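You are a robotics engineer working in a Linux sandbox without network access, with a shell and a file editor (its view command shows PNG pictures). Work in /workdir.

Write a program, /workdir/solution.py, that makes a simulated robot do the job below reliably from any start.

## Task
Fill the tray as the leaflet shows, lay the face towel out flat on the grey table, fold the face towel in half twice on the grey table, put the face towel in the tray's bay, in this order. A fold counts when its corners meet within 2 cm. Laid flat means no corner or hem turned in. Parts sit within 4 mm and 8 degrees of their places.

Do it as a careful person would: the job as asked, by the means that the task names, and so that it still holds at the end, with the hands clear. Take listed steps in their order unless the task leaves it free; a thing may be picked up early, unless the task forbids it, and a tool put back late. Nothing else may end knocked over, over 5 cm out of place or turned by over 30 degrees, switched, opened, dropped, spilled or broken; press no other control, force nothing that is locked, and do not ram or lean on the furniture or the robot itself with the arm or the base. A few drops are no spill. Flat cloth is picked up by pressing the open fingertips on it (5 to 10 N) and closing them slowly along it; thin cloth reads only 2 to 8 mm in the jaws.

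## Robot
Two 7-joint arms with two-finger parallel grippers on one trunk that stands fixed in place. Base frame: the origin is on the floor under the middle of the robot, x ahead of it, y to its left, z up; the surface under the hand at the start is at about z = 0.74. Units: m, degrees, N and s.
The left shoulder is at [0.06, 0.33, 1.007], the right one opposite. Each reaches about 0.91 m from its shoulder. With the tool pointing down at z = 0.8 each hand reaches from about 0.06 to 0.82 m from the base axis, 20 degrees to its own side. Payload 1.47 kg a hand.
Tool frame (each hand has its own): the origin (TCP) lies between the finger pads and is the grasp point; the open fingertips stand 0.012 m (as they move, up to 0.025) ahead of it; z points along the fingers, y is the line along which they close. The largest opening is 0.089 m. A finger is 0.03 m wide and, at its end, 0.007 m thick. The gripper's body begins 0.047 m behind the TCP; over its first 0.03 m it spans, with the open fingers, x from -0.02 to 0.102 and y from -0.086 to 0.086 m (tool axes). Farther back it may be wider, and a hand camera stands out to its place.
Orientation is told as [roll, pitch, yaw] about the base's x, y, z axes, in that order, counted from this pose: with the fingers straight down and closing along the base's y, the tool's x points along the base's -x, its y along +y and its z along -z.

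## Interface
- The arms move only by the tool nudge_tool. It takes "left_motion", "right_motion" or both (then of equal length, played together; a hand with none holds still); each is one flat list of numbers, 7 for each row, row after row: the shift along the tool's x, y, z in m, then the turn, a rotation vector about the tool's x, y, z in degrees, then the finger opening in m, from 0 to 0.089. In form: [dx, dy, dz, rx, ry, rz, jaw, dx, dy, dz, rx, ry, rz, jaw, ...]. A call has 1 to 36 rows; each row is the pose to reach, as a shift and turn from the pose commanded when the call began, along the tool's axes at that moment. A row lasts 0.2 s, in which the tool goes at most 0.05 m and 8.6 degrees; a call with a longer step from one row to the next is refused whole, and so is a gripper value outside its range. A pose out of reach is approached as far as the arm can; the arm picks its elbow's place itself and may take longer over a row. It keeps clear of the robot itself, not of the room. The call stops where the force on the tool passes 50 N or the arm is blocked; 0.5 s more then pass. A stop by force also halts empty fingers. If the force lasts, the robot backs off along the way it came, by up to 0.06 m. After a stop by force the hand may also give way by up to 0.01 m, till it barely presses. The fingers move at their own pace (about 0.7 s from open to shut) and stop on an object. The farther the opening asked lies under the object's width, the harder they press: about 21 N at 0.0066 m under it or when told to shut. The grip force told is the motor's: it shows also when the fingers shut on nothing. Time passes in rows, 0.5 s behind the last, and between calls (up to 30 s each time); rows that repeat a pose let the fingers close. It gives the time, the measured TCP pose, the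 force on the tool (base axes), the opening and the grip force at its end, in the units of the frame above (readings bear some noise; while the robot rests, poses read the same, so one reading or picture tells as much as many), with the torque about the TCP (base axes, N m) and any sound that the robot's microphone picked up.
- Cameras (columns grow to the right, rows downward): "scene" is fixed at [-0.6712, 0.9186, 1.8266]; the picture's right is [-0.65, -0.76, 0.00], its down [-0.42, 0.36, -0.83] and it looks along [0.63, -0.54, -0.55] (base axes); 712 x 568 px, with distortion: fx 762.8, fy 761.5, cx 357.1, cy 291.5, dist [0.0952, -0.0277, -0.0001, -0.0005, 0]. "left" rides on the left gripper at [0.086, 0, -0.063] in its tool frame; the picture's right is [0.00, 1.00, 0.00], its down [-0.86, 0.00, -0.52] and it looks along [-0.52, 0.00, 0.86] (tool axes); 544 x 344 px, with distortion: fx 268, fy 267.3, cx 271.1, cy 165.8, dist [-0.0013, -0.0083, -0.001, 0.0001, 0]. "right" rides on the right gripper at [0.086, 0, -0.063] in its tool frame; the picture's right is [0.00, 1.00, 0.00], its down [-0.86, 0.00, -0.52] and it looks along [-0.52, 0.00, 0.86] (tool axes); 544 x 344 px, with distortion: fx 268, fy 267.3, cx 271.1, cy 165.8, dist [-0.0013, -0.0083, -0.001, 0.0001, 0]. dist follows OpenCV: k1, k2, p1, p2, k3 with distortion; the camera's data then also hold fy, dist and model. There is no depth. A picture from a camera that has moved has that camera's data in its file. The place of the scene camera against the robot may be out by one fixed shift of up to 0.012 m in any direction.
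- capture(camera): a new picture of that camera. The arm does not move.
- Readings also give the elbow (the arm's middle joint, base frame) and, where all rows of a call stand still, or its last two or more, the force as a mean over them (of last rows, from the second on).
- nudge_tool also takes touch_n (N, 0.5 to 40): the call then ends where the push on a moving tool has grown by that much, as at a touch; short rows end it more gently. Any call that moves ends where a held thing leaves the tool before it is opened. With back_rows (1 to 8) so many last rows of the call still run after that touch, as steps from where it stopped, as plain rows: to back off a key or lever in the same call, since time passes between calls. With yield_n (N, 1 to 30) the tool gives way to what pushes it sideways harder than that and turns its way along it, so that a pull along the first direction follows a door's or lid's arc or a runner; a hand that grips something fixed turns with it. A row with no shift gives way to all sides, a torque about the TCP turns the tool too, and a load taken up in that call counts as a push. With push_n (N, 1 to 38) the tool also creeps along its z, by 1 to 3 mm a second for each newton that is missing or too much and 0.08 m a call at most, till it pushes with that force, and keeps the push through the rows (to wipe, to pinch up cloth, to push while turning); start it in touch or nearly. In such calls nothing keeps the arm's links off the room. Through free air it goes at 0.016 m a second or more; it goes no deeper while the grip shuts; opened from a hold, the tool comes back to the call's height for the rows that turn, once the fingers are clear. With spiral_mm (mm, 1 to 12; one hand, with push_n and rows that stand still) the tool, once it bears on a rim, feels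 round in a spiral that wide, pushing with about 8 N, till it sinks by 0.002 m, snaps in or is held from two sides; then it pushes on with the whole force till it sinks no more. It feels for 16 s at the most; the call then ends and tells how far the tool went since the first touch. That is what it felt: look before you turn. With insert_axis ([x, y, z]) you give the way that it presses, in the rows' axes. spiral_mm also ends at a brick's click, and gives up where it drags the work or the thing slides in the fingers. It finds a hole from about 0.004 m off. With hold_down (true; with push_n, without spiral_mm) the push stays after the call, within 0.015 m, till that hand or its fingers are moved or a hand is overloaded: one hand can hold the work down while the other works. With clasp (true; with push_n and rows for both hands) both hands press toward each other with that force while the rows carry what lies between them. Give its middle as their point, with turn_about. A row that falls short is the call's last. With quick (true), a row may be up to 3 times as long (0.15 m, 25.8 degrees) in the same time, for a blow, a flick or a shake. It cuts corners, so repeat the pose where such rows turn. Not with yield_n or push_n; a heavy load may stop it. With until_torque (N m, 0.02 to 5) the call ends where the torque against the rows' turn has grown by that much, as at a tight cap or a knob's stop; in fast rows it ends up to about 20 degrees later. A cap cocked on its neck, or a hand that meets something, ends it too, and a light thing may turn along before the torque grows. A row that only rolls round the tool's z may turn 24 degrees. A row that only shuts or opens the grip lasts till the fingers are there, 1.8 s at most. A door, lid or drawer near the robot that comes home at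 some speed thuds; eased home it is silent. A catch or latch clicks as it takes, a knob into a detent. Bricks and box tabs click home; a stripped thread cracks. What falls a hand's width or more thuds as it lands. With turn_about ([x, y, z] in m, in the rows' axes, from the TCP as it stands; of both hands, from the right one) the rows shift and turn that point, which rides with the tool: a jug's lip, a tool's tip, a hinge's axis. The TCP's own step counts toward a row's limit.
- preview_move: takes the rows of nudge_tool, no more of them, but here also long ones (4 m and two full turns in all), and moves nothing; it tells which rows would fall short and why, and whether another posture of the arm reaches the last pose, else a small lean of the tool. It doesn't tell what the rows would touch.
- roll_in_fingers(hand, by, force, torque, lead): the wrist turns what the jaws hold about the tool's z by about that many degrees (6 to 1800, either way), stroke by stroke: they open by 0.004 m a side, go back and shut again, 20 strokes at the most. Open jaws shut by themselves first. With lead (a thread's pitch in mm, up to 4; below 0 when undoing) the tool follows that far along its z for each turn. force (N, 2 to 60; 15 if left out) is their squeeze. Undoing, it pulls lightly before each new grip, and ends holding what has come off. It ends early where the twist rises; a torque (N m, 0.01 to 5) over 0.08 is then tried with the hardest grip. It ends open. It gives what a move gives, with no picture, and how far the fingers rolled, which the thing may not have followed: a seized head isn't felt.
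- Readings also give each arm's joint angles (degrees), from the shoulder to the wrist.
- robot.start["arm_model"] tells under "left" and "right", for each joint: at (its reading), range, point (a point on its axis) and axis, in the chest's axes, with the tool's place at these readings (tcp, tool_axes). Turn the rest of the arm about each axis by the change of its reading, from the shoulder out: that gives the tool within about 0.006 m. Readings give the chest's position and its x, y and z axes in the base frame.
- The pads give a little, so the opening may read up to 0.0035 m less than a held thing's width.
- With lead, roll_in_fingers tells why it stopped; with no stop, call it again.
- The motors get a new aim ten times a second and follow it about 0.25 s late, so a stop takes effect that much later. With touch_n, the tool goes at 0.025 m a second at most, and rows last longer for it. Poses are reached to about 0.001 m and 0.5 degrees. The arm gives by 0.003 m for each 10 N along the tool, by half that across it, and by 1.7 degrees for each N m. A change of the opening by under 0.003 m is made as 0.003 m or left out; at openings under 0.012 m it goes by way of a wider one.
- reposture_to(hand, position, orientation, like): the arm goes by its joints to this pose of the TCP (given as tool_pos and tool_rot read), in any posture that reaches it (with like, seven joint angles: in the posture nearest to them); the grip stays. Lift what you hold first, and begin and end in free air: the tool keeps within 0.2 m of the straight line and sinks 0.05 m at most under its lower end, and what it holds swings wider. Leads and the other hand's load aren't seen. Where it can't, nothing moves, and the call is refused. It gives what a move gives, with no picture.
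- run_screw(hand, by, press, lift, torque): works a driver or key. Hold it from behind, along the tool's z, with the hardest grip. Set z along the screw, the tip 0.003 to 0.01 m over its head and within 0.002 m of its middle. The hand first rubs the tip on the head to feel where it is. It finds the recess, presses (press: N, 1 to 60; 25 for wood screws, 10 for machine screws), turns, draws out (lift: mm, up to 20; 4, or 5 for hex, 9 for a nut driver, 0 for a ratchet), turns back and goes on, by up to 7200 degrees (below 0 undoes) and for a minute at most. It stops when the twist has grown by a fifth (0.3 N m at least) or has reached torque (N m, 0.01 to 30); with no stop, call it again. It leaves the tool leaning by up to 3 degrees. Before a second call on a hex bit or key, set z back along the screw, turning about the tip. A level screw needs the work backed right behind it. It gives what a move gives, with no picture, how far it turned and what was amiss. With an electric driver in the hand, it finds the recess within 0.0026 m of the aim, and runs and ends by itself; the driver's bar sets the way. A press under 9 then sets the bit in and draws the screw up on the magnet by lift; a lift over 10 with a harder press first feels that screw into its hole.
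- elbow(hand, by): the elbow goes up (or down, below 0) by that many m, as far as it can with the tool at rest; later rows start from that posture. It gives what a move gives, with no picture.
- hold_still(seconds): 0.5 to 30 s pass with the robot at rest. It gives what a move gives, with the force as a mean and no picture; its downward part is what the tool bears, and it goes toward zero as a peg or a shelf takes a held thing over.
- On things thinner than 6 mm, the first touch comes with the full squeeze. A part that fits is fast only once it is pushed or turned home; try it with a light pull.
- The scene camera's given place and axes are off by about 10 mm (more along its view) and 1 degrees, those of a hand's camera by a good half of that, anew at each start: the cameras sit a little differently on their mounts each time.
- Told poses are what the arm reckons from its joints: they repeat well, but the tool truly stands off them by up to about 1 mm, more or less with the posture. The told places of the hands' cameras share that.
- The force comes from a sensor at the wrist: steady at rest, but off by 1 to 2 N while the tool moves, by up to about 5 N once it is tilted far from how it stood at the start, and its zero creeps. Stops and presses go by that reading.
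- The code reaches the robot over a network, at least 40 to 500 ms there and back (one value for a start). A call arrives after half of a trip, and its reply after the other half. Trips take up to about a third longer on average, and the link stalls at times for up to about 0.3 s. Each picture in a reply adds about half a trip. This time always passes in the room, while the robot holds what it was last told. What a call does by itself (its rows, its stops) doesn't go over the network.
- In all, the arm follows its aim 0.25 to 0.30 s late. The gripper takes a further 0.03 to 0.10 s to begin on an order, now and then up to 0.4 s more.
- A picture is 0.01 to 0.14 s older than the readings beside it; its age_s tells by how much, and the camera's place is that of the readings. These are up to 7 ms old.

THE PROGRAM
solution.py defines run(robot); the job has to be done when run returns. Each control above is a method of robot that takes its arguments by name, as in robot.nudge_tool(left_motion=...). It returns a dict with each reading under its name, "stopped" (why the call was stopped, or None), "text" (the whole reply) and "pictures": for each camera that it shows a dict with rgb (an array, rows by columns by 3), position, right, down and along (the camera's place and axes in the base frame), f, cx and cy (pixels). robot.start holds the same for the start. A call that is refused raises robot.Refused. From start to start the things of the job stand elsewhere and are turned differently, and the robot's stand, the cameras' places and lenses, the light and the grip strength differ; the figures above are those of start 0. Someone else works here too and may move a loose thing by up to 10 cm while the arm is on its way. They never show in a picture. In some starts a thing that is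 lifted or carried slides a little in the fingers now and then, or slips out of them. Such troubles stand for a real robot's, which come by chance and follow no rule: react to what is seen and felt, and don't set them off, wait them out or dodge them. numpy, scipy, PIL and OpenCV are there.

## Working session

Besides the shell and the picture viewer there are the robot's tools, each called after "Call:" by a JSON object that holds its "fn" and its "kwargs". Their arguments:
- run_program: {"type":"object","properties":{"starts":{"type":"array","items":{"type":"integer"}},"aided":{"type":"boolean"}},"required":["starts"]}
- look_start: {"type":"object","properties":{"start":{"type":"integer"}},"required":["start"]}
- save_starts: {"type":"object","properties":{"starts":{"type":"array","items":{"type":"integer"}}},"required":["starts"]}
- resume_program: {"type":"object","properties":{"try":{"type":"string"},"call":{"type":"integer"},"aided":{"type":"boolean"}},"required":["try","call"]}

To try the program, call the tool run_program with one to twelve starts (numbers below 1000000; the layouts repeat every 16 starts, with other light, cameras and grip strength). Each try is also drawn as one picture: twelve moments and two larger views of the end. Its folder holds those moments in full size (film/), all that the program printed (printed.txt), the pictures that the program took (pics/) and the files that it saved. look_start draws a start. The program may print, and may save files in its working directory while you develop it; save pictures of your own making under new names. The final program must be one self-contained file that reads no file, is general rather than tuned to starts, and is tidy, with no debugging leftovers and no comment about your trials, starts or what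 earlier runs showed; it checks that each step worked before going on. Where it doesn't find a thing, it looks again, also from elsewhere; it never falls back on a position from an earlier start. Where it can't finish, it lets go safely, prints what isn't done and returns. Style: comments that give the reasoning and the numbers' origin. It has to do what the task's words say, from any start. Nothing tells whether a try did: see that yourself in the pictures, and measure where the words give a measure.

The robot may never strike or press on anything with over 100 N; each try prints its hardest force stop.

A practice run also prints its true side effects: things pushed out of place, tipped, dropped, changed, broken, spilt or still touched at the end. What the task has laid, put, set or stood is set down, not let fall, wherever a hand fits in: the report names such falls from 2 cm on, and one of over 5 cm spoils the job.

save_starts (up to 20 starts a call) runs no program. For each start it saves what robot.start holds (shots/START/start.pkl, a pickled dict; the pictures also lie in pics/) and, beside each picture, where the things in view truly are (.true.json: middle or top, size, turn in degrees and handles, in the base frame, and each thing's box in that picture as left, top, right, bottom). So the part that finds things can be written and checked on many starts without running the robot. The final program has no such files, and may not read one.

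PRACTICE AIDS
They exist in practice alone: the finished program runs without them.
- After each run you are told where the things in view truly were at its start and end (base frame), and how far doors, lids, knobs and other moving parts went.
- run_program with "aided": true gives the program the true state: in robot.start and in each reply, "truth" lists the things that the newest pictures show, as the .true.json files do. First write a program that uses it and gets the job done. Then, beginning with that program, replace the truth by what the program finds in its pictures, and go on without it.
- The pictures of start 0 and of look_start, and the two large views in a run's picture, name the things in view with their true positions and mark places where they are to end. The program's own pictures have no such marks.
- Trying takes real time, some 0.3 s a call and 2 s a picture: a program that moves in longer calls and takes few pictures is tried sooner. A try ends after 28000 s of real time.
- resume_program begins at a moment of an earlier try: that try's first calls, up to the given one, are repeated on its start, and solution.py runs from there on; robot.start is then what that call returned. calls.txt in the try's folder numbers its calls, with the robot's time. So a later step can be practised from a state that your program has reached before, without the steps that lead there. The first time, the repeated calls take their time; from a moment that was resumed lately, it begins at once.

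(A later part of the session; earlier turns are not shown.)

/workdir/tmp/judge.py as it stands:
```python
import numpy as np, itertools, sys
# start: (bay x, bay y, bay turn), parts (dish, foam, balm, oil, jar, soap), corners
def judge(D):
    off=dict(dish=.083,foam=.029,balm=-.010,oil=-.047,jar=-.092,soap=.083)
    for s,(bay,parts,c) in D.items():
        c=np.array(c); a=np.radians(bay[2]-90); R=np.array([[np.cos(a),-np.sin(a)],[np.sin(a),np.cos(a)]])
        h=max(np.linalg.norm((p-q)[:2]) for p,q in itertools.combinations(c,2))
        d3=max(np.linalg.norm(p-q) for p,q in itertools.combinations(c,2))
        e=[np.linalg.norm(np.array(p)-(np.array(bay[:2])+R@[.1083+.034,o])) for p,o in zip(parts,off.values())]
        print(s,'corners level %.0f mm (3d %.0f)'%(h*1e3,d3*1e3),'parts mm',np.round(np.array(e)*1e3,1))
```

View /workdir/runs/070_start1678/film.png

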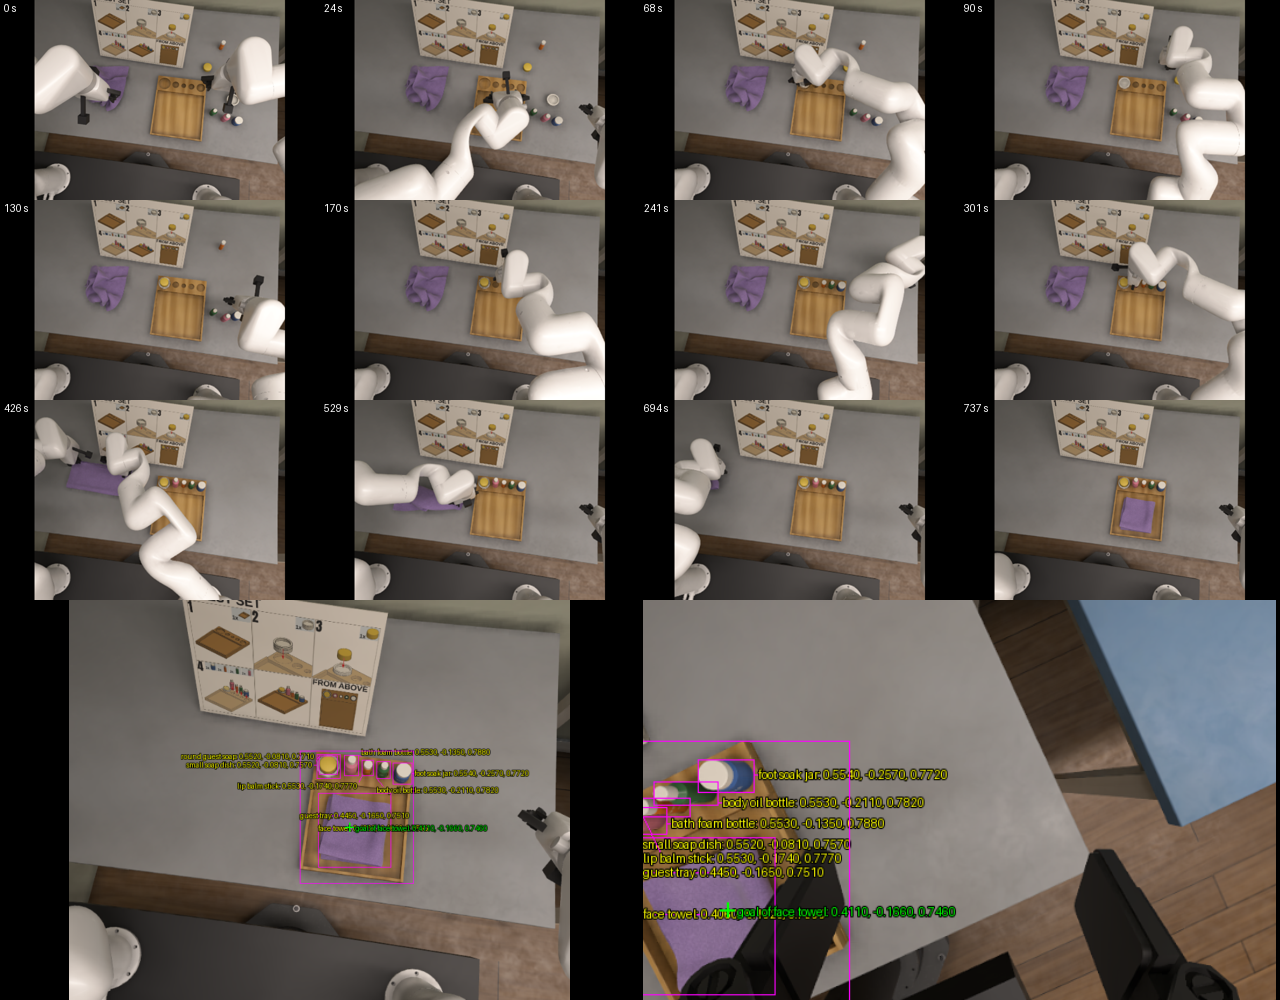

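View /workdir/runs/070_start1671/film.png

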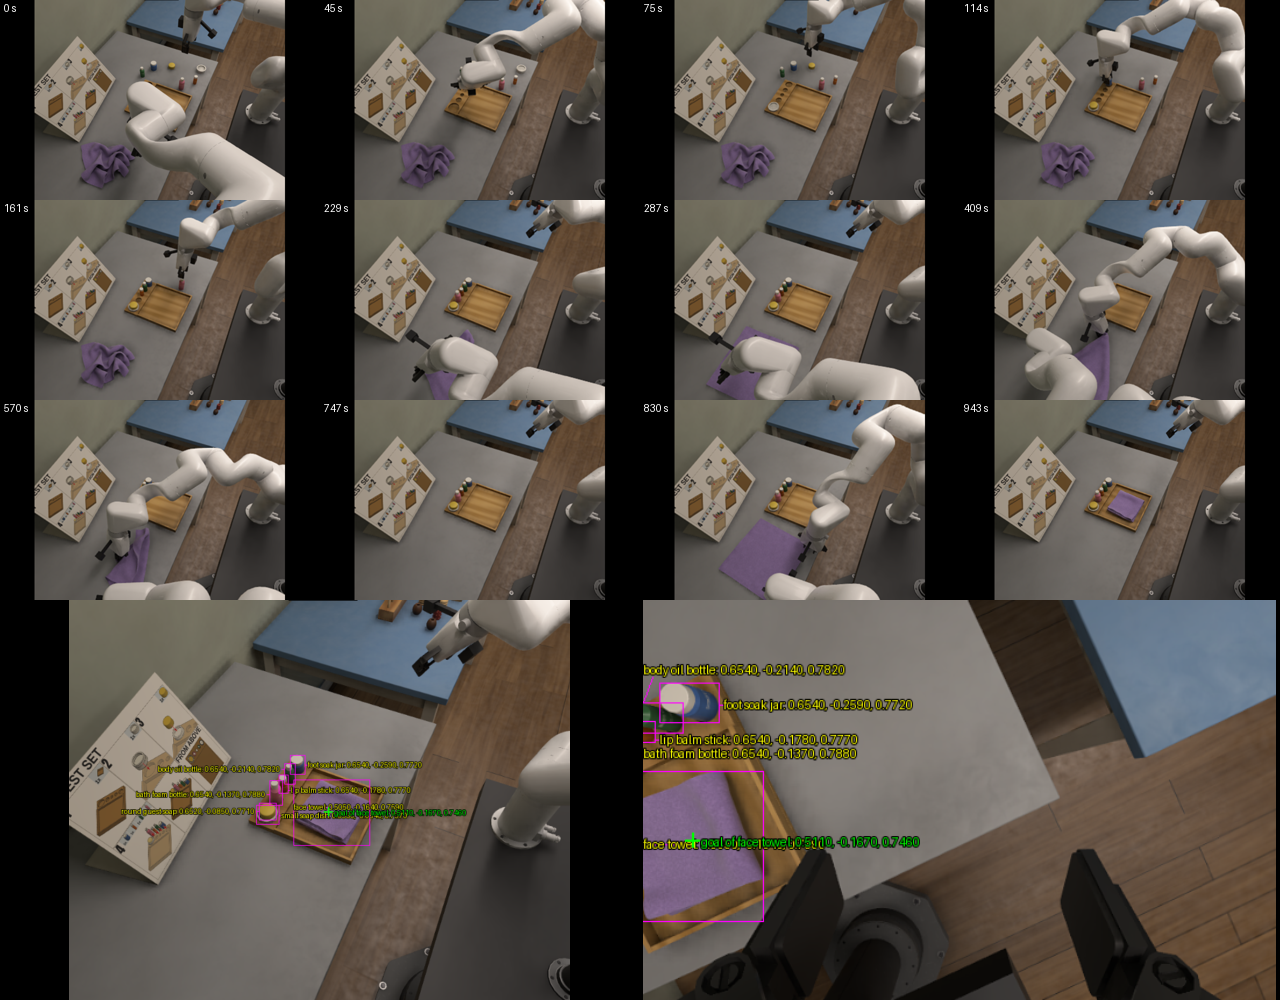

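View /workdir/runs/070_start1680/film.png

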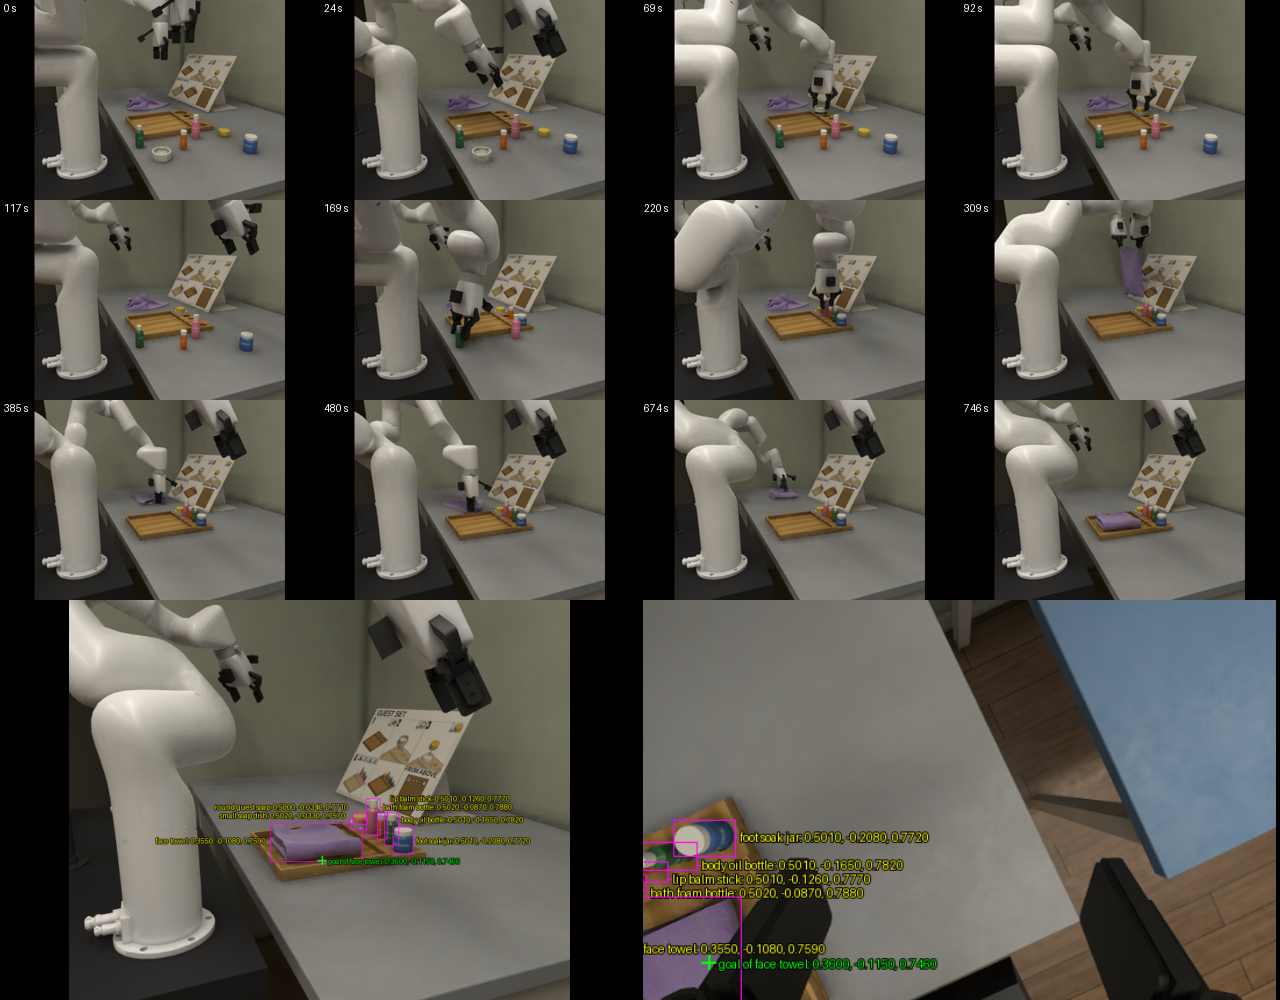

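Call:
{"fn": "run_program", "kwargs": {"starts": [1683,1684,1685,1686,1687,1688,1689,1690,1691,1692,1693,1694]}}

```text
start 1683: the program ran to its end; ended at 394 s after 203 calls; force stops 0; side effects: none; picture: runs/071_start1683/film.png
truly, at the start (base frame, m): small soap dish middle [0.587, -0.301, 0.751], turned -178.0 degrees; bath foam bottle middle [0.421, -0.366, 0.782], turned -103.0 degrees; lip balm stick middle [0.506, -0.355, 0.771], turned -40.0 degrees; body oil bottle middle [0.549, -0.449, 0.776], turned -22.0 degrees; foot soak jar middle [0.459, -0.302, 0.766], turned -82.0 degrees; round guest soap middle [0.642, -0.393, 0.751], turned 115.0 degrees; face towel middle [0.582, 0.253, 0.758], its own corners [[0.542, 0.292, 0.743], [0.472, 0.217, 0.743], [0.719, 0.157, 0.743], [0.587, 0.359, 0.747]], 43% lying open; grey table top [0.67, 0.109, 0.74], turned 90.0 degrees; tray's bay top [0.461, -0.116, 0.746], turned 90.0 degrees; guest tray middle [0.495, -0.116, 0.751], turned -90.0 degrees
truly, at the end (base frame, m): small soap dish middle [0.602, -0.032, 0.757], turned -152.0 degrees; bath foam bottle middle [0.602, -0.086, 0.788], turned -13.0 degrees; lip balm stick middle [0.603, -0.125, 0.777], turned -15.0 degrees; body oil bottle middle [0.602, -0.162, 0.782], turned 78.0 degrees; foot soak jar middle [0.604, -0.207, 0.772], turned -73.0 degrees; round guest soap middle [0.601, -0.031, 0.771], turned 149.0 degrees; face towel middle [0.456, -0.113, 0.759], its own corners [[0.527, -0.046, 0.749], [0.528, -0.049, 0.769], [0.528, -0.043, 0.763], [0.528, -0.047, 0.756]], 25% lying open; grey table top [0.67, 0.109, 0.74], turned 90.0 degrees; tray's bay top [0.461, -0.116, 0.746], turned 90.0 degrees
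The tray is filled and the folded towel lies in its bay.

start 1684: the program ran to its end; ended at 592 s after 248 calls; force stops 0; side effects: none; picture: runs/071_start1684/film.png
truly, at the start (base frame, m): small soap dish middle [0.347, -0.463, 0.751], turned -158.0 degrees; bath foam bottle middle [0.471, -0.324, 0.782], turned 50.0 degrees; lip balm stick middle [0.635, -0.459, 0.771], turned -105.0 degrees; body oil bottle middle [0.744, -0.301, 0.776], turned 115.0 degrees; foot soak jar middle [0.396, -0.385, 0.766], turned -176.0 degrees; round guest soap middle [0.582, -0.417, 0.751], turned 75.0 degrees; face towel middle [0.489, 0.144, 0.758], its own corners [[0.453, 0.208, 0.743], [0.371, 0.123, 0.743], [0.61, 0.029, 0.743], [0.518, 0.266, 0.745]], 43% lying open; grey table top [0.62, 0.059, 0.74], turned 90.0 degrees; tray's bay top [0.411, -0.167, 0.746], turned 90.0 degrees; guest tray middle [0.445, -0.166, 0.751], turned -90.0 degrees; leaflet middle [0.783, 0.049, 0.873], turned -94.0 degrees
truly, at the end (base frame, m): small soap dish middle [0.552, -0.083, 0.757], turned -108.0 degrees; bath foam bottle middle [0.553, -0.138, 0.788], turned 131.0 degrees; lip balm stick middle [0.552, -0.177, 0.777], turned -83.0 degrees; body oil bottle middle [0.553, -0.213, 0.782], turned -152.0 degrees; foot soak jar middle [0.552, -0.258, 0.772], turned -162.0 degrees; round guest soap middle [0.551, -0.084, 0.771], turned 111.0 degrees; face towel middle [0.408, -0.167, 0.76], its own corners [[0.482, -0.099, 0.756], [0.479, -0.098, 0.762], [0.48, -0.104, 0.773], [0.481, -0.1, 0.749]], 25% lying open; grey table top [0.62, 0.059, 0.74], turned 90.0 degrees; tray's bay top [0.41, -0.166, 0.746], turned 90.0 degrees; guest tray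 middle [0.444, -0.166, 0.751], turned -90.0 degrees
Looking for the soap dish.
The lip balm does not go in, and is set down to be taken afresh.
Looking for the lip balm.
The tray is filled and the folded towel lies in its bay.

start 1685: the program ran to its end; ended at 473 s after 217 calls; force stops 0; side effects: none; picture: runs/071_start1685/film.png
truly, at the start (base frame, m): small soap dish middle [0.572, -0.426, 0.751], turned 164.0 degrees; bath foam bottle middle [0.472, -0.332, 0.782], turned 48.0 degrees; lip balm stick middle [0.327, -0.393, 0.771], turned -20.0 degrees; body oil bottle middle [0.333, -0.324, 0.776], turned 46.0 degrees; foot soak jar middle [0.409, -0.408, 0.766], turned -118.0 degrees; round guest soap middle [0.687, -0.378, 0.751], turned -31.0 degrees; face towel middle [0.446, 0.145, 0.759], its own corners [[0.426, 0.199, 0.743], [0.335, 0.137, 0.743], [0.584, 0.068, 0.743], [0.45, 0.254, 0.752]], 40% lying open; grey table top [0.62, 0.059, 0.74], turned 90.0 degrees; tray's bay top [0.411, -0.167, 0.746], turned 90.0 degrees; guest tray middle [0.445, -0.166, 0.751], turned -90.0 degrees; leaflet middle [0.775, 0.016, 0.873], turned -78.0 degrees
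truly, at the end (base frame, m): small soap dish middle [0.555, -0.081, 0.757], turned -159.0 degrees; bath foam bottle middle [0.556, -0.137, 0.788], turned 129.0 degrees; lip balm stick middle [0.556, -0.175, 0.777], turned 11.0 degrees; body oil bottle middle [0.556, -0.212, 0.782], turned 137.0 degrees; foot soak jar middle [0.557, -0.258, 0.772], turned -98.0 degrees; round guest soap middle [0.554, -0.08, 0.771], turned 0.0 degrees; face towel middle [0.408, -0.174, 0.759], its own corners [[0.479, -0.116, 0.749], [0.479, -0.101, 0.77], [0.477, -0.098, 0.762], [0.478, -0.112, 0.755]], 26% lying open; grey table top [0.62, 0.059, 0.74], turned 90.0 degrees; tray's bay top [0.414, -0.165, 0.746], turned 90.0 degrees; guest tray middle [0.448, -0.165, 0.751], turned -90.0 degrees
The tray is filled and the folded towel lies in its bay.

start 1686: the program ran to its end; ended at 389 s after 195 calls; force stops 0; side effects: none; picture: runs/071_start1686/film.png
truly, at the start (base frame, m): small soap dish middle [0.75, -0.361, 0.751], turned -162.0 degrees; bath foam bottle middle [0.88, -0.253, 0.782], turned 1.0 degrees; lip balm stick middle [0.53, -0.309, 0.771], turned -5.0 degrees; body oil bottle middle [0.587, -0.323, 0.776], turned -175.0 degrees; foot soak jar middle [0.646, -0.356, 0.766], turned 121.0 degrees; round guest soap middle [0.709, -0.251, 0.751], turned 60.0 degrees; face towel middle [0.633, 0.264, 0.757], its own corners [[0.599, 0.331, 0.743], [0.51, 0.251, 0.743], [0.748, 0.189, 0.743], [0.751, 0.354, 0.745]], 41% lying open; grey table top [0.77, 0.159, 0.74], turned 90.0 degrees; tray's bay top [0.561, -0.066, 0.746], turned 90.0 degrees; ball roller middle [0.57, -1.005, 0.758], turned -90.0 degrees; wooden spindle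 middle [0.745, -1.009, 0.818], turned -90.0 degrees; studded roller middle [0.57, -1.08, 0.758], turned -90.0 degrees; wooden spindle middle [0.745, -1.053, 0.818], turned -90.0 degrees; ball roller middle [0.65, -1.08, 0.758], turned -90.0 degrees; wooden spindle middle [0.745, -1.097, 0.818], turned -90.0 degrees; guest tray middle [0.595, -0.066, 0.751], turned -90.0 degrees
truly, at the end (base frame, m): small soap dish middle [0.702, 0.015, 0.757], turned -132.0 degrees; bath foam bottle middle [0.704, -0.037, 0.788], turned -50.0 degrees; lip balm stick middle [0.704, -0.076, 0.777], turned 13.0 degrees; body oil bottle middle [0.704, -0.114, 0.782], turned -87.0 degrees; foot soak jar middle [0.704, -0.159, 0.772], turned 138.0 degrees; round guest soap middle [0.703, 0.014, 0.771], turned 81.0 degrees; face towel middle [0.559, -0.063, 0.759], its own corners [[0.637, -0.006, 0.771], [0.632, 0.001, 0.749], [0.632, 0.001, 0.755], [0.636, 0.003, 0.762]], 26% lying open; grey table top [0.77, 0.159, 0.74], turned 90.0 degrees; tray's bay top [0.561, -0.067, 0.746], turned 90.0 degrees
The tray is filled and the folded towel lies in its bay.

start 1687: the program ran to its end; ended at 878 s after 410 calls; force stops 0; side effects: none; picture: runs/071_start1687/film.png
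truly, at the start (base frame, m): small soap dish middle [0.424, -0.503, 0.751], turned -169.0 degrees; bath foam bottle middle [0.48, -0.323, 0.782], turned -130.0 degrees; lip balm stick middle [0.423, -0.39, 0.771], turned -169.0 degrees; body oil bottle middle [0.723, -0.313, 0.776], turned -108.0 degrees; foot soak jar middle [0.69, -0.395, 0.766], turned 2.0 degrees; round guest soap middle [0.596, -0.454, 0.751], turned 25.0 degrees; face towel middle [0.612, 0.215, 0.758], its own corners [[0.515, 0.24, 0.743], [0.516, 0.151, 0.743], [0.772, 0.202, 0.743], [0.574, 0.317, 0.748]], 38% lying open; grey table top [0.72, 0.059, 0.74], turned 90.0 degrees; tray's bay top [0.511, -0.166, 0.746], turned 90.0 degrees; guest tray middle [0.545, -0.166, 0.751], turned -90.0 degrees
truly, at the end (base frame, m): small soap dish middle [0.653, -0.084, 0.757], turned -121.0 degrees; bath foam bottle middle [0.653, -0.136, 0.788], turned -53.0 degrees; lip balm stick middle [0.654, -0.176, 0.777], turned -145.0 degrees; body oil bottle middle [0.654, -0.213, 0.782], turned -18.0 degrees; foot soak jar middle [0.654, -0.258, 0.772], turned 15.0 degrees; round guest soap middle [0.654, -0.083, 0.771], turned 60.0 degrees; face towel middle [0.508, -0.16, 0.758], its own corners [[0.583, -0.103, 0.775], [0.579, -0.095, 0.75], [0.582, -0.095, 0.756], [0.586, -0.092, 0.763]], 26% lying open; grey table top [0.72, 0.059, 0.74], turned 90.0 degrees; tray's bay top [0.511, -0.166, 0.746], turned 90.0 degrees
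A hold on the towel has missed or slipped.
A hold on the towel has missed or slipped.
The towel lies untidily in the bay, and is laid out afresh.
A hold on the towel has missed or slipped.
The tray is filled and the folded towel lies in its bay.

start 1688: the program ran to its end; ended at 463 s after 227 calls; force stops 0; side effects: none; picture: runs/071_start1688/film.png
truly, at the start (base frame, m): small soap dish middle [0.507, -0.367, 0.751], turned -76.0 degrees; bath foam bottle middle [0.632, -0.388, 0.782], turned 155.0 degrees; lip balm stick middle [0.433, -0.393, 0.771], turned -50.0 degrees; body oil bottle middle [0.821, -0.357, 0.776], turned 105.0 degrees; foot soak jar middle [0.596, -0.321, 0.766], turned 97.0 degrees; round guest soap middle [0.453, -0.487, 0.751], turned -165.0 degrees; face towel middle [0.536, 0.157, 0.762], its own corners [[0.508, 0.201, 0.743], [0.434, 0.127, 0.743], [0.673, 0.077, 0.743], [0.527, 0.235, 0.779]], 33% lying open; grey table top [0.72, 0.058, 0.74], turned 90.0 degrees; tray's bay top [0.511, -0.167, 0.746], turned 90.0 degrees; guest tray middle [0.545, -0.167, 0.751], turned -90.0 degrees
truly, at the end (base frame, m): small soap dish middle [0.649, -0.082, 0.757], turned -58.0 degrees; bath foam bottle middle [0.649, -0.137, 0.788], turned -121.0 degrees; lip balm stick middle [0.65, -0.176, 0.777], turned -25.0 degrees; body oil bottle middle [0.649, -0.213, 0.782], turned -161.0 degrees; foot soak jar middle [0.649, -0.258, 0.772], turned -177.0 degrees; round guest soap middle [0.649, -0.081, 0.771], turned -121.0 degrees; face towel middle [0.503, -0.16, 0.759], its own corners [[0.574, -0.094, 0.75], [0.575, -0.096, 0.769], [0.574, -0.087, 0.762], [0.574, -0.092, 0.756]], 26% lying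 open; grey table top [0.72, 0.058, 0.74], turned 90.0 degrees; tray's bay top [0.507, -0.166, 0.746], turned 90.0 degrees
The tray is filled and the folded towel lies in its bay.

start 1689: the program ran to its end; ended at 848 s after 392 calls; force stops 0; side effects: none; picture: runs/071_start1689/film.png
truly, at the start (base frame, m): small soap dish middle [0.433, -0.368, 0.751], turned -77.0 degrees; bath foam bottle middle [0.602, -0.513, 0.782], turned -50.0 degrees; lip balm stick middle [0.594, -0.439, 0.771], turned -164.0 degrees; body oil bottle middle [0.72, -0.326, 0.776], turned -107.0 degrees; foot soak jar middle [0.854, -0.282, 0.766], turned 84.0 degrees; round guest soap middle [0.81, -0.409, 0.751], turned -161.0 degrees; face towel middle [0.631, 0.222, 0.758], its own corners [[0.612, 0.272, 0.743], [0.517, 0.215, 0.743], [0.751, 0.135, 0.753], [0.672, 0.331, 0.747]], 38% lying open; grey table top [0.72, 0.059, 0.74], turned 90.0 degrees; tray's bay top [0.511, -0.166, 0.746], turned 90.0 degrees; guest tray middle [0.545, -0.166, 0.751], turned -90.0 degrees
truly, at the end (base frame, m): small soap dish middle [0.654, -0.083, 0.757], turned -53.0 degrees; bath foam bottle middle [0.654, -0.138, 0.788], turned 47.0 degrees; lip balm stick middle [0.653, -0.176, 0.777], turned -138.0 degrees; body oil bottle middle [0.653, -0.214, 0.782], turned -17.0 degrees; foot soak jar middle [0.654, -0.258, 0.772], turned 87.0 degrees; round guest soap middle [0.653, -0.082, 0.771], turned -132.0 degrees; face towel middle [0.505, -0.152, 0.759], its own corners [[0.575, -0.076, 0.761], [0.575, -0.081, 0.755], [0.579, -0.09, 0.75], [0.571, -0.08, 0.769]], 27% lying open; grey table top [0.72, 0.059, 0.74], turned 90.0 degrees; tray's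 bay top [0.511, -0.166, 0.746], turned 90.0 degrees
The towel lies untidily after the second fold, and is laid out afresh.
The tray is filled and the folded towel lies in its bay.

start 1690: the program ran to its end; ended at 405 s after 197 calls; force stops 0; side effects: none; picture: runs/071_start1690/film.png
truly, at the start (base frame, m): small soap dish middle [0.359, -0.419, 0.751], turned 118.0 degrees; bath foam bottle middle [0.69, -0.374, 0.782], turned -109.0 degrees; lip balm stick middle [0.522, -0.485, 0.771], turned -151.0 degrees; body oil bottle middle [0.319, -0.318, 0.776], turned 76.0 degrees; foot soak jar middle [0.669, -0.308, 0.766], turned 68.0 degrees; round guest soap middle [0.61, -0.394, 0.751], turned 16.0 degrees; face towel middle [0.495, 0.142, 0.759], its own corners [[0.488, 0.19, 0.743], [0.385, 0.145, 0.743], [0.615, 0.031, 0.743], [0.543, 0.236, 0.744]], 40% lying open; grey table top [0.62, 0.059, 0.74], turned 90.0 degrees; tray's bay top [0.411, -0.167, 0.746], turned 90.0 degrees; guest tray middle [0.445, -0.166, 0.751], turned -90.0 degrees
truly, at the end (base frame, m): small soap dish middle [0.553, -0.084, 0.757], turned 161.0 degrees; bath foam bottle middle [0.554, -0.136, 0.788], turned -24.0 degrees; lip balm stick middle [0.552, -0.177, 0.777], turned -115.0 degrees; body oil bottle middle [0.552, -0.214, 0.782], turned 167.0 degrees; foot soak jar middle [0.554, -0.259, 0.772], turned 93.0 degrees; round guest soap middle [0.552, -0.084, 0.771], turned 59.0 degrees; face towel middle [0.405, -0.16, 0.758], its own corners [[0.474, -0.089, 0.751], [0.473, -0.093, 0.769], [0.473, -0.085, 0.763], [0.474, -0.087, 0.757]], 26% lying open; tray's bay top [0.411, -0.167, 0.746], turned 90.0 degrees; guest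 tray middle [0.445, -0.167, 0.751], turned -90.0 degrees
The tray is filled and the folded towel lies in its bay.

start 1691: the program ran to its end; ended at 654 s after 307 calls; force stops 0; side effects: none; picture: runs/071_start1691/film.png
truly, at the start (base frame, m): small soap dish middle [0.299, -0.304, 0.751], turned -4.0 degrees; bath foam bottle middle [0.335, -0.394, 0.782], turned 143.0 degrees; lip balm stick middle [0.627, -0.083, 0.771], turned 178.0 degrees; body oil bottle middle [0.41, -0.317, 0.776], turned 57.0 degrees; foot soak jar middle [0.539, -0.342, 0.766], turned 103.0 degrees; round guest soap middle [0.478, -0.281, 0.751], turned 174.0 degrees; face towel middle [0.488, 0.254, 0.761], its own corners [[0.442, 0.29, 0.743], [0.394, 0.183, 0.743], [0.649, 0.246, 0.743], [0.472, 0.362, 0.745]], 34% lying open; grey table top [0.62, 0.109, 0.74], turned 90.0 degrees; tray's bay top [0.411, -0.117, 0.746], turned 90.0 degrees; guest tray middle [0.445, -0.116, 0.751], turned -90.0 degrees; leaflet middle [0.813, 0.098, 0.873], turned -101.0 degrees
truly, at the end (base frame, m): small soap dish middle [0.552, -0.033, 0.757], turned -10.0 degrees; bath foam bottle middle [0.554, -0.087, 0.788], turned -128.0 degrees; lip balm stick middle [0.554, -0.126, 0.777], turned 167.0 degrees; body oil bottle middle [0.553, -0.163, 0.782], turned 144.0 degrees; foot soak jar middle [0.553, -0.207, 0.772], turned 42.0 degrees; round guest soap middle [0.551, -0.033, 0.771], turned 138.0 degrees; face towel middle [0.406, -0.114, 0.759], its own corners [[0.477, -0.046, 0.755], [0.477, -0.047, 0.749], [0.476, -0.049, 0.77], [0.474, -0.038, 0.759]], 27% lying open; tray's bay top [0.411, -0.116, 0.746], turned 90.0 degrees
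The tray is filled and the folded towel lies in its bay.

start 1692: the program ran to its end; ended at 900 s after 417 calls; force stops 0; side effects: none; picture: runs/071_start1692/film.png
truly, at the start (base frame, m): small soap dish middle [0.449, -0.489, 0.751], turned -14.0 degrees; bath foam bottle middle [0.477, -0.58, 0.782], turned 180.0 degrees; lip balm stick middle [0.389, -0.558, 0.771], turned 37.0 degrees; body oil bottle middle [0.37, -0.476, 0.776], turned 45.0 degrees; foot soak jar middle [0.682, -0.385, 0.766], turned -78.0 degrees; round guest soap middle [0.62, -0.423, 0.751], turned 89.0 degrees; face towel middle [0.507, 0.048, 0.759], its own corners [[0.474, 0.109, 0.743], [0.386, 0.036, 0.743], [0.632, -0.03, 0.743], [0.571, 0.157, 0.745]], 38% lying open; grey table top [0.62, -0.041, 0.74], turned 90.0 degrees; tray's bay top [0.411, -0.267, 0.746], turned 90.0 degrees; guest tray middle [0.445, -0.266, 0.751], turned -90.0 degrees; leaflet middle [0.788, -0.074, 0.873], turned -81.0 degrees
truly, at the end (base frame, m): small soap dish middle [0.553, -0.183, 0.757], turned 25.0 degrees; bath foam bottle middle [0.553, -0.238, 0.788], turned -69.0 degrees; lip balm stick middle [0.553, -0.277, 0.777], turned 78.0 degrees; body oil bottle middle [0.554, -0.313, 0.782], turned -96.0 degrees; foot soak jar middle [0.554, -0.358, 0.772], turned -77.0 degrees; round guest soap middle [0.554, -0.183, 0.771], turned 118.0 degrees; face towel middle [0.4, -0.264, 0.759], its own corners [[0.475, -0.198, 0.749], [0.466, -0.194, 0.755], [0.459, -0.187, 0.759], [0.472, -0.195, 0.757]], 27% lying open; grey table top [0.62, -0.041, 0.74], turned 90.0 degrees; tray's bay top [0.411, -0.266, 0.746], turned 90.0 degrees; guest tray middle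 [0.445, -0.266, 0.751], turned -90.0 degrees
The body oil has slipped out of the fingers.
Looking for the body oil.
The body oil does not stand upright, and is being set up again.
Looking for the body oil.
The body oil does not stand upright, and is being set up again.
Looking for the body oil.
The towel lies untidily in the bay, and is laid out afresh.
A hold on the towel has missed or slipped.
The tray is filled and the folded towel lies in its bay.

start 1693: the program ran to its end; ended at 470 s after 235 calls; force stops 0; side effects: none; picture: runs/071_start1693/film.png
truly, at the start (base frame, m): small soap dish middle [0.404, -0.351, 0.751], turned -65.0 degrees; bath foam bottle middle [0.774, -0.23, 0.782], turned -13.0 degrees; lip balm stick middle [0.596, -0.341, 0.771], turned -50.0 degrees; body oil bottle middle [0.779, -0.375, 0.776], turned 121.0 degrees; foot soak jar middle [0.426, -0.503, 0.766], turned 139.0 degrees; round guest soap middle [0.57, -0.437, 0.751], turned 33.0 degrees; face towel middle [0.575, 0.2, 0.758], its own corners [[0.561, 0.255, 0.743], [0.461, 0.224, 0.743], [0.676, 0.1, 0.744], [0.677, 0.279, 0.745]], 35% lying open; grey table top [0.67, 0.059, 0.74], turned 90.0 degrees; tray's bay top [0.461, -0.166, 0.746], turned 90.0 degrees; guest tray middle [0.495, -0.166, 0.751], turned -90.0 degrees; leaflet middle [0.864, 0.033, 0.873], turned -77.0 degrees
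truly, at the end (base frame, m): small soap dish middle [0.604, -0.084, 0.757], turned -37.0 degrees; bath foam bottle middle [0.604, -0.138, 0.788], turned 69.0 degrees; lip balm stick middle [0.604, -0.177, 0.777], turned -33.0 degrees; body oil bottle middle [0.604, -0.214, 0.782], turned -143.0 degrees; foot soak jar middle [0.603, -0.259, 0.772], turned 173.0 degrees; round guest soap middle [0.603, -0.084, 0.771], turned 75.0 degrees; face towel middle [0.454, -0.163, 0.759], its own corners [[0.521, -0.087, 0.766], [0.525, -0.096, 0.757], [0.528, -0.099, 0.751], [0.522, -0.097, 0.776]], 27% lying open; grey table top [0.67, 0.059, 0.74], turned 90.0 degrees; tray's bay top [0.461, -0.167, 0.746], turned 90.0 degrees
The tray is filled and the folded towel lies in its bay.

start 1694: the program ran to its end; ended at 459 s after 221 calls; force stops 0; side effects: none; picture: runs/071_start1694/film.png
truly, at the start (base frame, m): small soap dish middle [0.513, -0.412, 0.751], turned 6.0 degrees; bath foam bottle middle [0.419, -0.378, 0.782], turned -71.0 degrees; lip balm stick middle [0.78, -0.339, 0.771], turned -55.0 degrees; body oil bottle middle [0.438, -0.324, 0.776], turned 159.0 degrees; foot soak jar middle [0.412, -0.434, 0.766], turned -180.0 degrees; round guest soap middle [0.663, -0.281, 0.751], turned 115.0 degrees; face towel middle [0.491, 0.204, 0.76], its own corners [[0.464, 0.231, 0.743], [0.383, 0.168, 0.743], [0.622, 0.105, 0.743], [0.488, 0.297, 0.754]], 42% lying open; grey table top [0.62, 0.059, 0.74], turned 90.0 degrees; tray's bay top [0.411, -0.167, 0.746], turned 90.0 degrees; guest tray middle [0.445, -0.166, 0.751], turned -90.0 degrees; leaflet middle [0.75, 0.045, 0.873], turned -92.0 degrees
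truly, at the end (base frame, m): small soap dish middle [0.552, -0.083, 0.757], turned 42.0 degrees; bath foam bottle middle [0.553, -0.138, 0.788], turned 18.0 degrees; lip balm stick middle [0.553, -0.176, 0.777], turned -37.0 degrees; body oil bottle middle [0.551, -0.215, 0.782], turned -138.0 degrees; foot soak jar middle [0.553, -0.259, 0.772], turned -105.0 degrees; round guest soap middle [0.552, -0.082, 0.771], turned 137.0 degrees; face towel middle [0.409, -0.162, 0.759], its own corners [[0.483, -0.096, 0.755], [0.482, -0.091, 0.76], [0.484, -0.102, 0.773], [0.481, -0.096, 0.749]], 26% lying open; grey table top [0.62, 0.059, 0.74], turned 90.0 degrees; tray's bay top [0.41, -0.167, 0.746], turned 90.0 degrees; guest tray middle [0.444, -0.167, 0.751], turned -90.0 degrees
Looking for the lip balm.
The tray is filled and the folded towel lies in its bay.
```

```bash
cd /workdir; cat > tmp/j071.py <<'EOF'
from judge import judge
judge({
1683:((.461,-.116,90),[(.602,-.032),(.602,-.086),(.603,-.125),(.602,-.162),(.604,-.207),(.601,-.031)],[[0.527,-0.046,0.749],[0.528,-0.049,0.769],[0.528,-0.043,0.763],[0.528,-0.047,0.756]]),
1684:((.410,-.166,90),[(.552,-.083),(.553,-.138),(.552,-.177),(.553,-.213),(.552,-.258),(.551,-.084)],[[0.482,-0.099,0.756],[0.479,-0.098,0.762],[0.48,-0.104,0.773],[0.481,-0.1,0.749]]),
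1685:((.414,-.165,90),[(.555,-.081),(.556,-.137),(.556,-.175),(.556,-.212),(.557,-.258),(.554,-.08)],[[0.479,-0.116,0.749],[0.479,-0.101,0.77],[0.477,-0.098,0.762],[0.478,-0.112,0.755]]),
1686:((.561,-.067,90),[(.702,.015),(.704,-.037),(.704,-.076),(.704,-.114),(.704,-.159),(.703,.014)],[[0.637,-0.006,0.771],[0.632,0.001,0.749],[0.632,0.001,0.755],[0.636,0.003,0.762]]),
1687:((.511,-.166,90),[(.653,-.084),(.653,-.136),(.654,-.176),(.654,-.213),(.654,-.258),(.654,-.083)],[[0.583,-0.103,0.775],[0.579,-0.095,0.75],[0.582,-0.095,0.756],[0.586,-0.092,0.763]]),
1688:((.507,-.166,90),[(.649,-.082),(.649,-.137),(.65,-.176),(.649,-.213),(.649,-.258),(.649,-.081)],[[0.574,-0.094,0.75],[0.575,-0.096,0.769],[0.574,-0.087,0.762],[0.574,-0.092,0.756]]),
1689:((.511,-.166,90),[(.654,-.083),(.654,-.138),(.653,-.176),(.653,-.214),(.654,-.258),(.653,-.082)],[[0.575,-0.076,0.761],[0.575,-0.081,0.755],[0.579,-0.09,0.75],[0.571,-0.08,0.769]]),
1690:((.411,-.167,90),[(.553,-.084),(.554,-.136),(.552,-.177),(.552,-.214),(.554,-.259),(.552,-.084)],[[0.474,-0.089,0.751],[0.473,-0.093,0.769],[0.473,-0.085,0.763],[0.474,-0.087,0.757]]),
1691:((.411,-.116,90),[(.552,-.033),(.554,-.087),(.554,-.126),(.553,-.163),(.553,-.207),(.551,-.033)],[[0.477,-0.046,0.755],[0.477,-0.047,0.749],[0.476,-0.049,0.77],[0.474,-0.038,0.759]]),
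1692:((.411,-.266,90),[(.553,-.183),(.553,-.238),(.553,-.277),(.554,-.313),(.554,-.358),(.554,-.183)],[[0.475,-0.198,0.749],[0.466,-0.194,0.755],[0.459,-0.187,0.759],[0.472,-0.195,0.757]]),
1693:((.461,-.167,90),[(.604,-.084),(.604,-.138),(.604,-.177),(.604,-.214),(.603,-.259),(.603,-.084)],[[0.521,-0.087,0.766],[0.525,-0.096,0.757],[0.528,-0.099,0.751],[0.522,-0.097,0.776]]),
1694:((.410,-.167,90),[(.552,-.083),(.553,-.138),(.553,-.176),(.551,-.215),(.553,-.259),(.552,-.082)],[[0.483,-0.096,0.755],[0.482,-0.091,0.76],[0.484,-0.102,0.773],[0.481,-0.096,0.749]]),
})
EOF
cd tmp; python3 j071.py; cmp /workdir/solution.py /workdir/dev/final_070.py && echo same
```

```text
1683 corners level 6 mm (3d 20) parts mm [1.6 1.6 1.  1.6 1.2 3. ]
1684 corners level 6 mm (3d 24) parts mm [0.3 1.2 1.  0.7 0.3 1.6]
1685 corners level 18 mm (3d 26) parts mm [1.6 1.  0.3 0.3 1.2 3. ]
1686 corners level 9 mm (3d 24) parts mm [1.6 1.2 1.2 0.7 0.7 2. ]
1687 corners level 11 mm (3d 27) parts mm [1.  1.  0.7 0.7 0.7 0.7]
1688 corners level 9 mm (3d 19) parts mm [1.  0.3 0.7 0.3 0.3 2. ]
1689 corners level 15 mm (3d 23) parts mm [0.7 1.2 0.3 1.  0.7 1. ]
1690 corners level 8 mm (3d 18) parts mm [0.3 2.1 1.3 1.3 0.7 1.3]
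1691 corners level 11 mm (3d 21) parts mm [1.3 0.7 0.7 0.3 1.  2.3]
1692 corners level 19 mm (3d 22) parts mm [0.3 1.  1.  0.7 0.7 0.7]
1693 corners level 14 mm (3d 26) parts mm [0.7 0.7 0.7 0.7 0.3 0.3]
1694 corners level 11 mm (3d 25) parts mm [1.  0.7 1.2 1.6 0.7 2. ]
same
```

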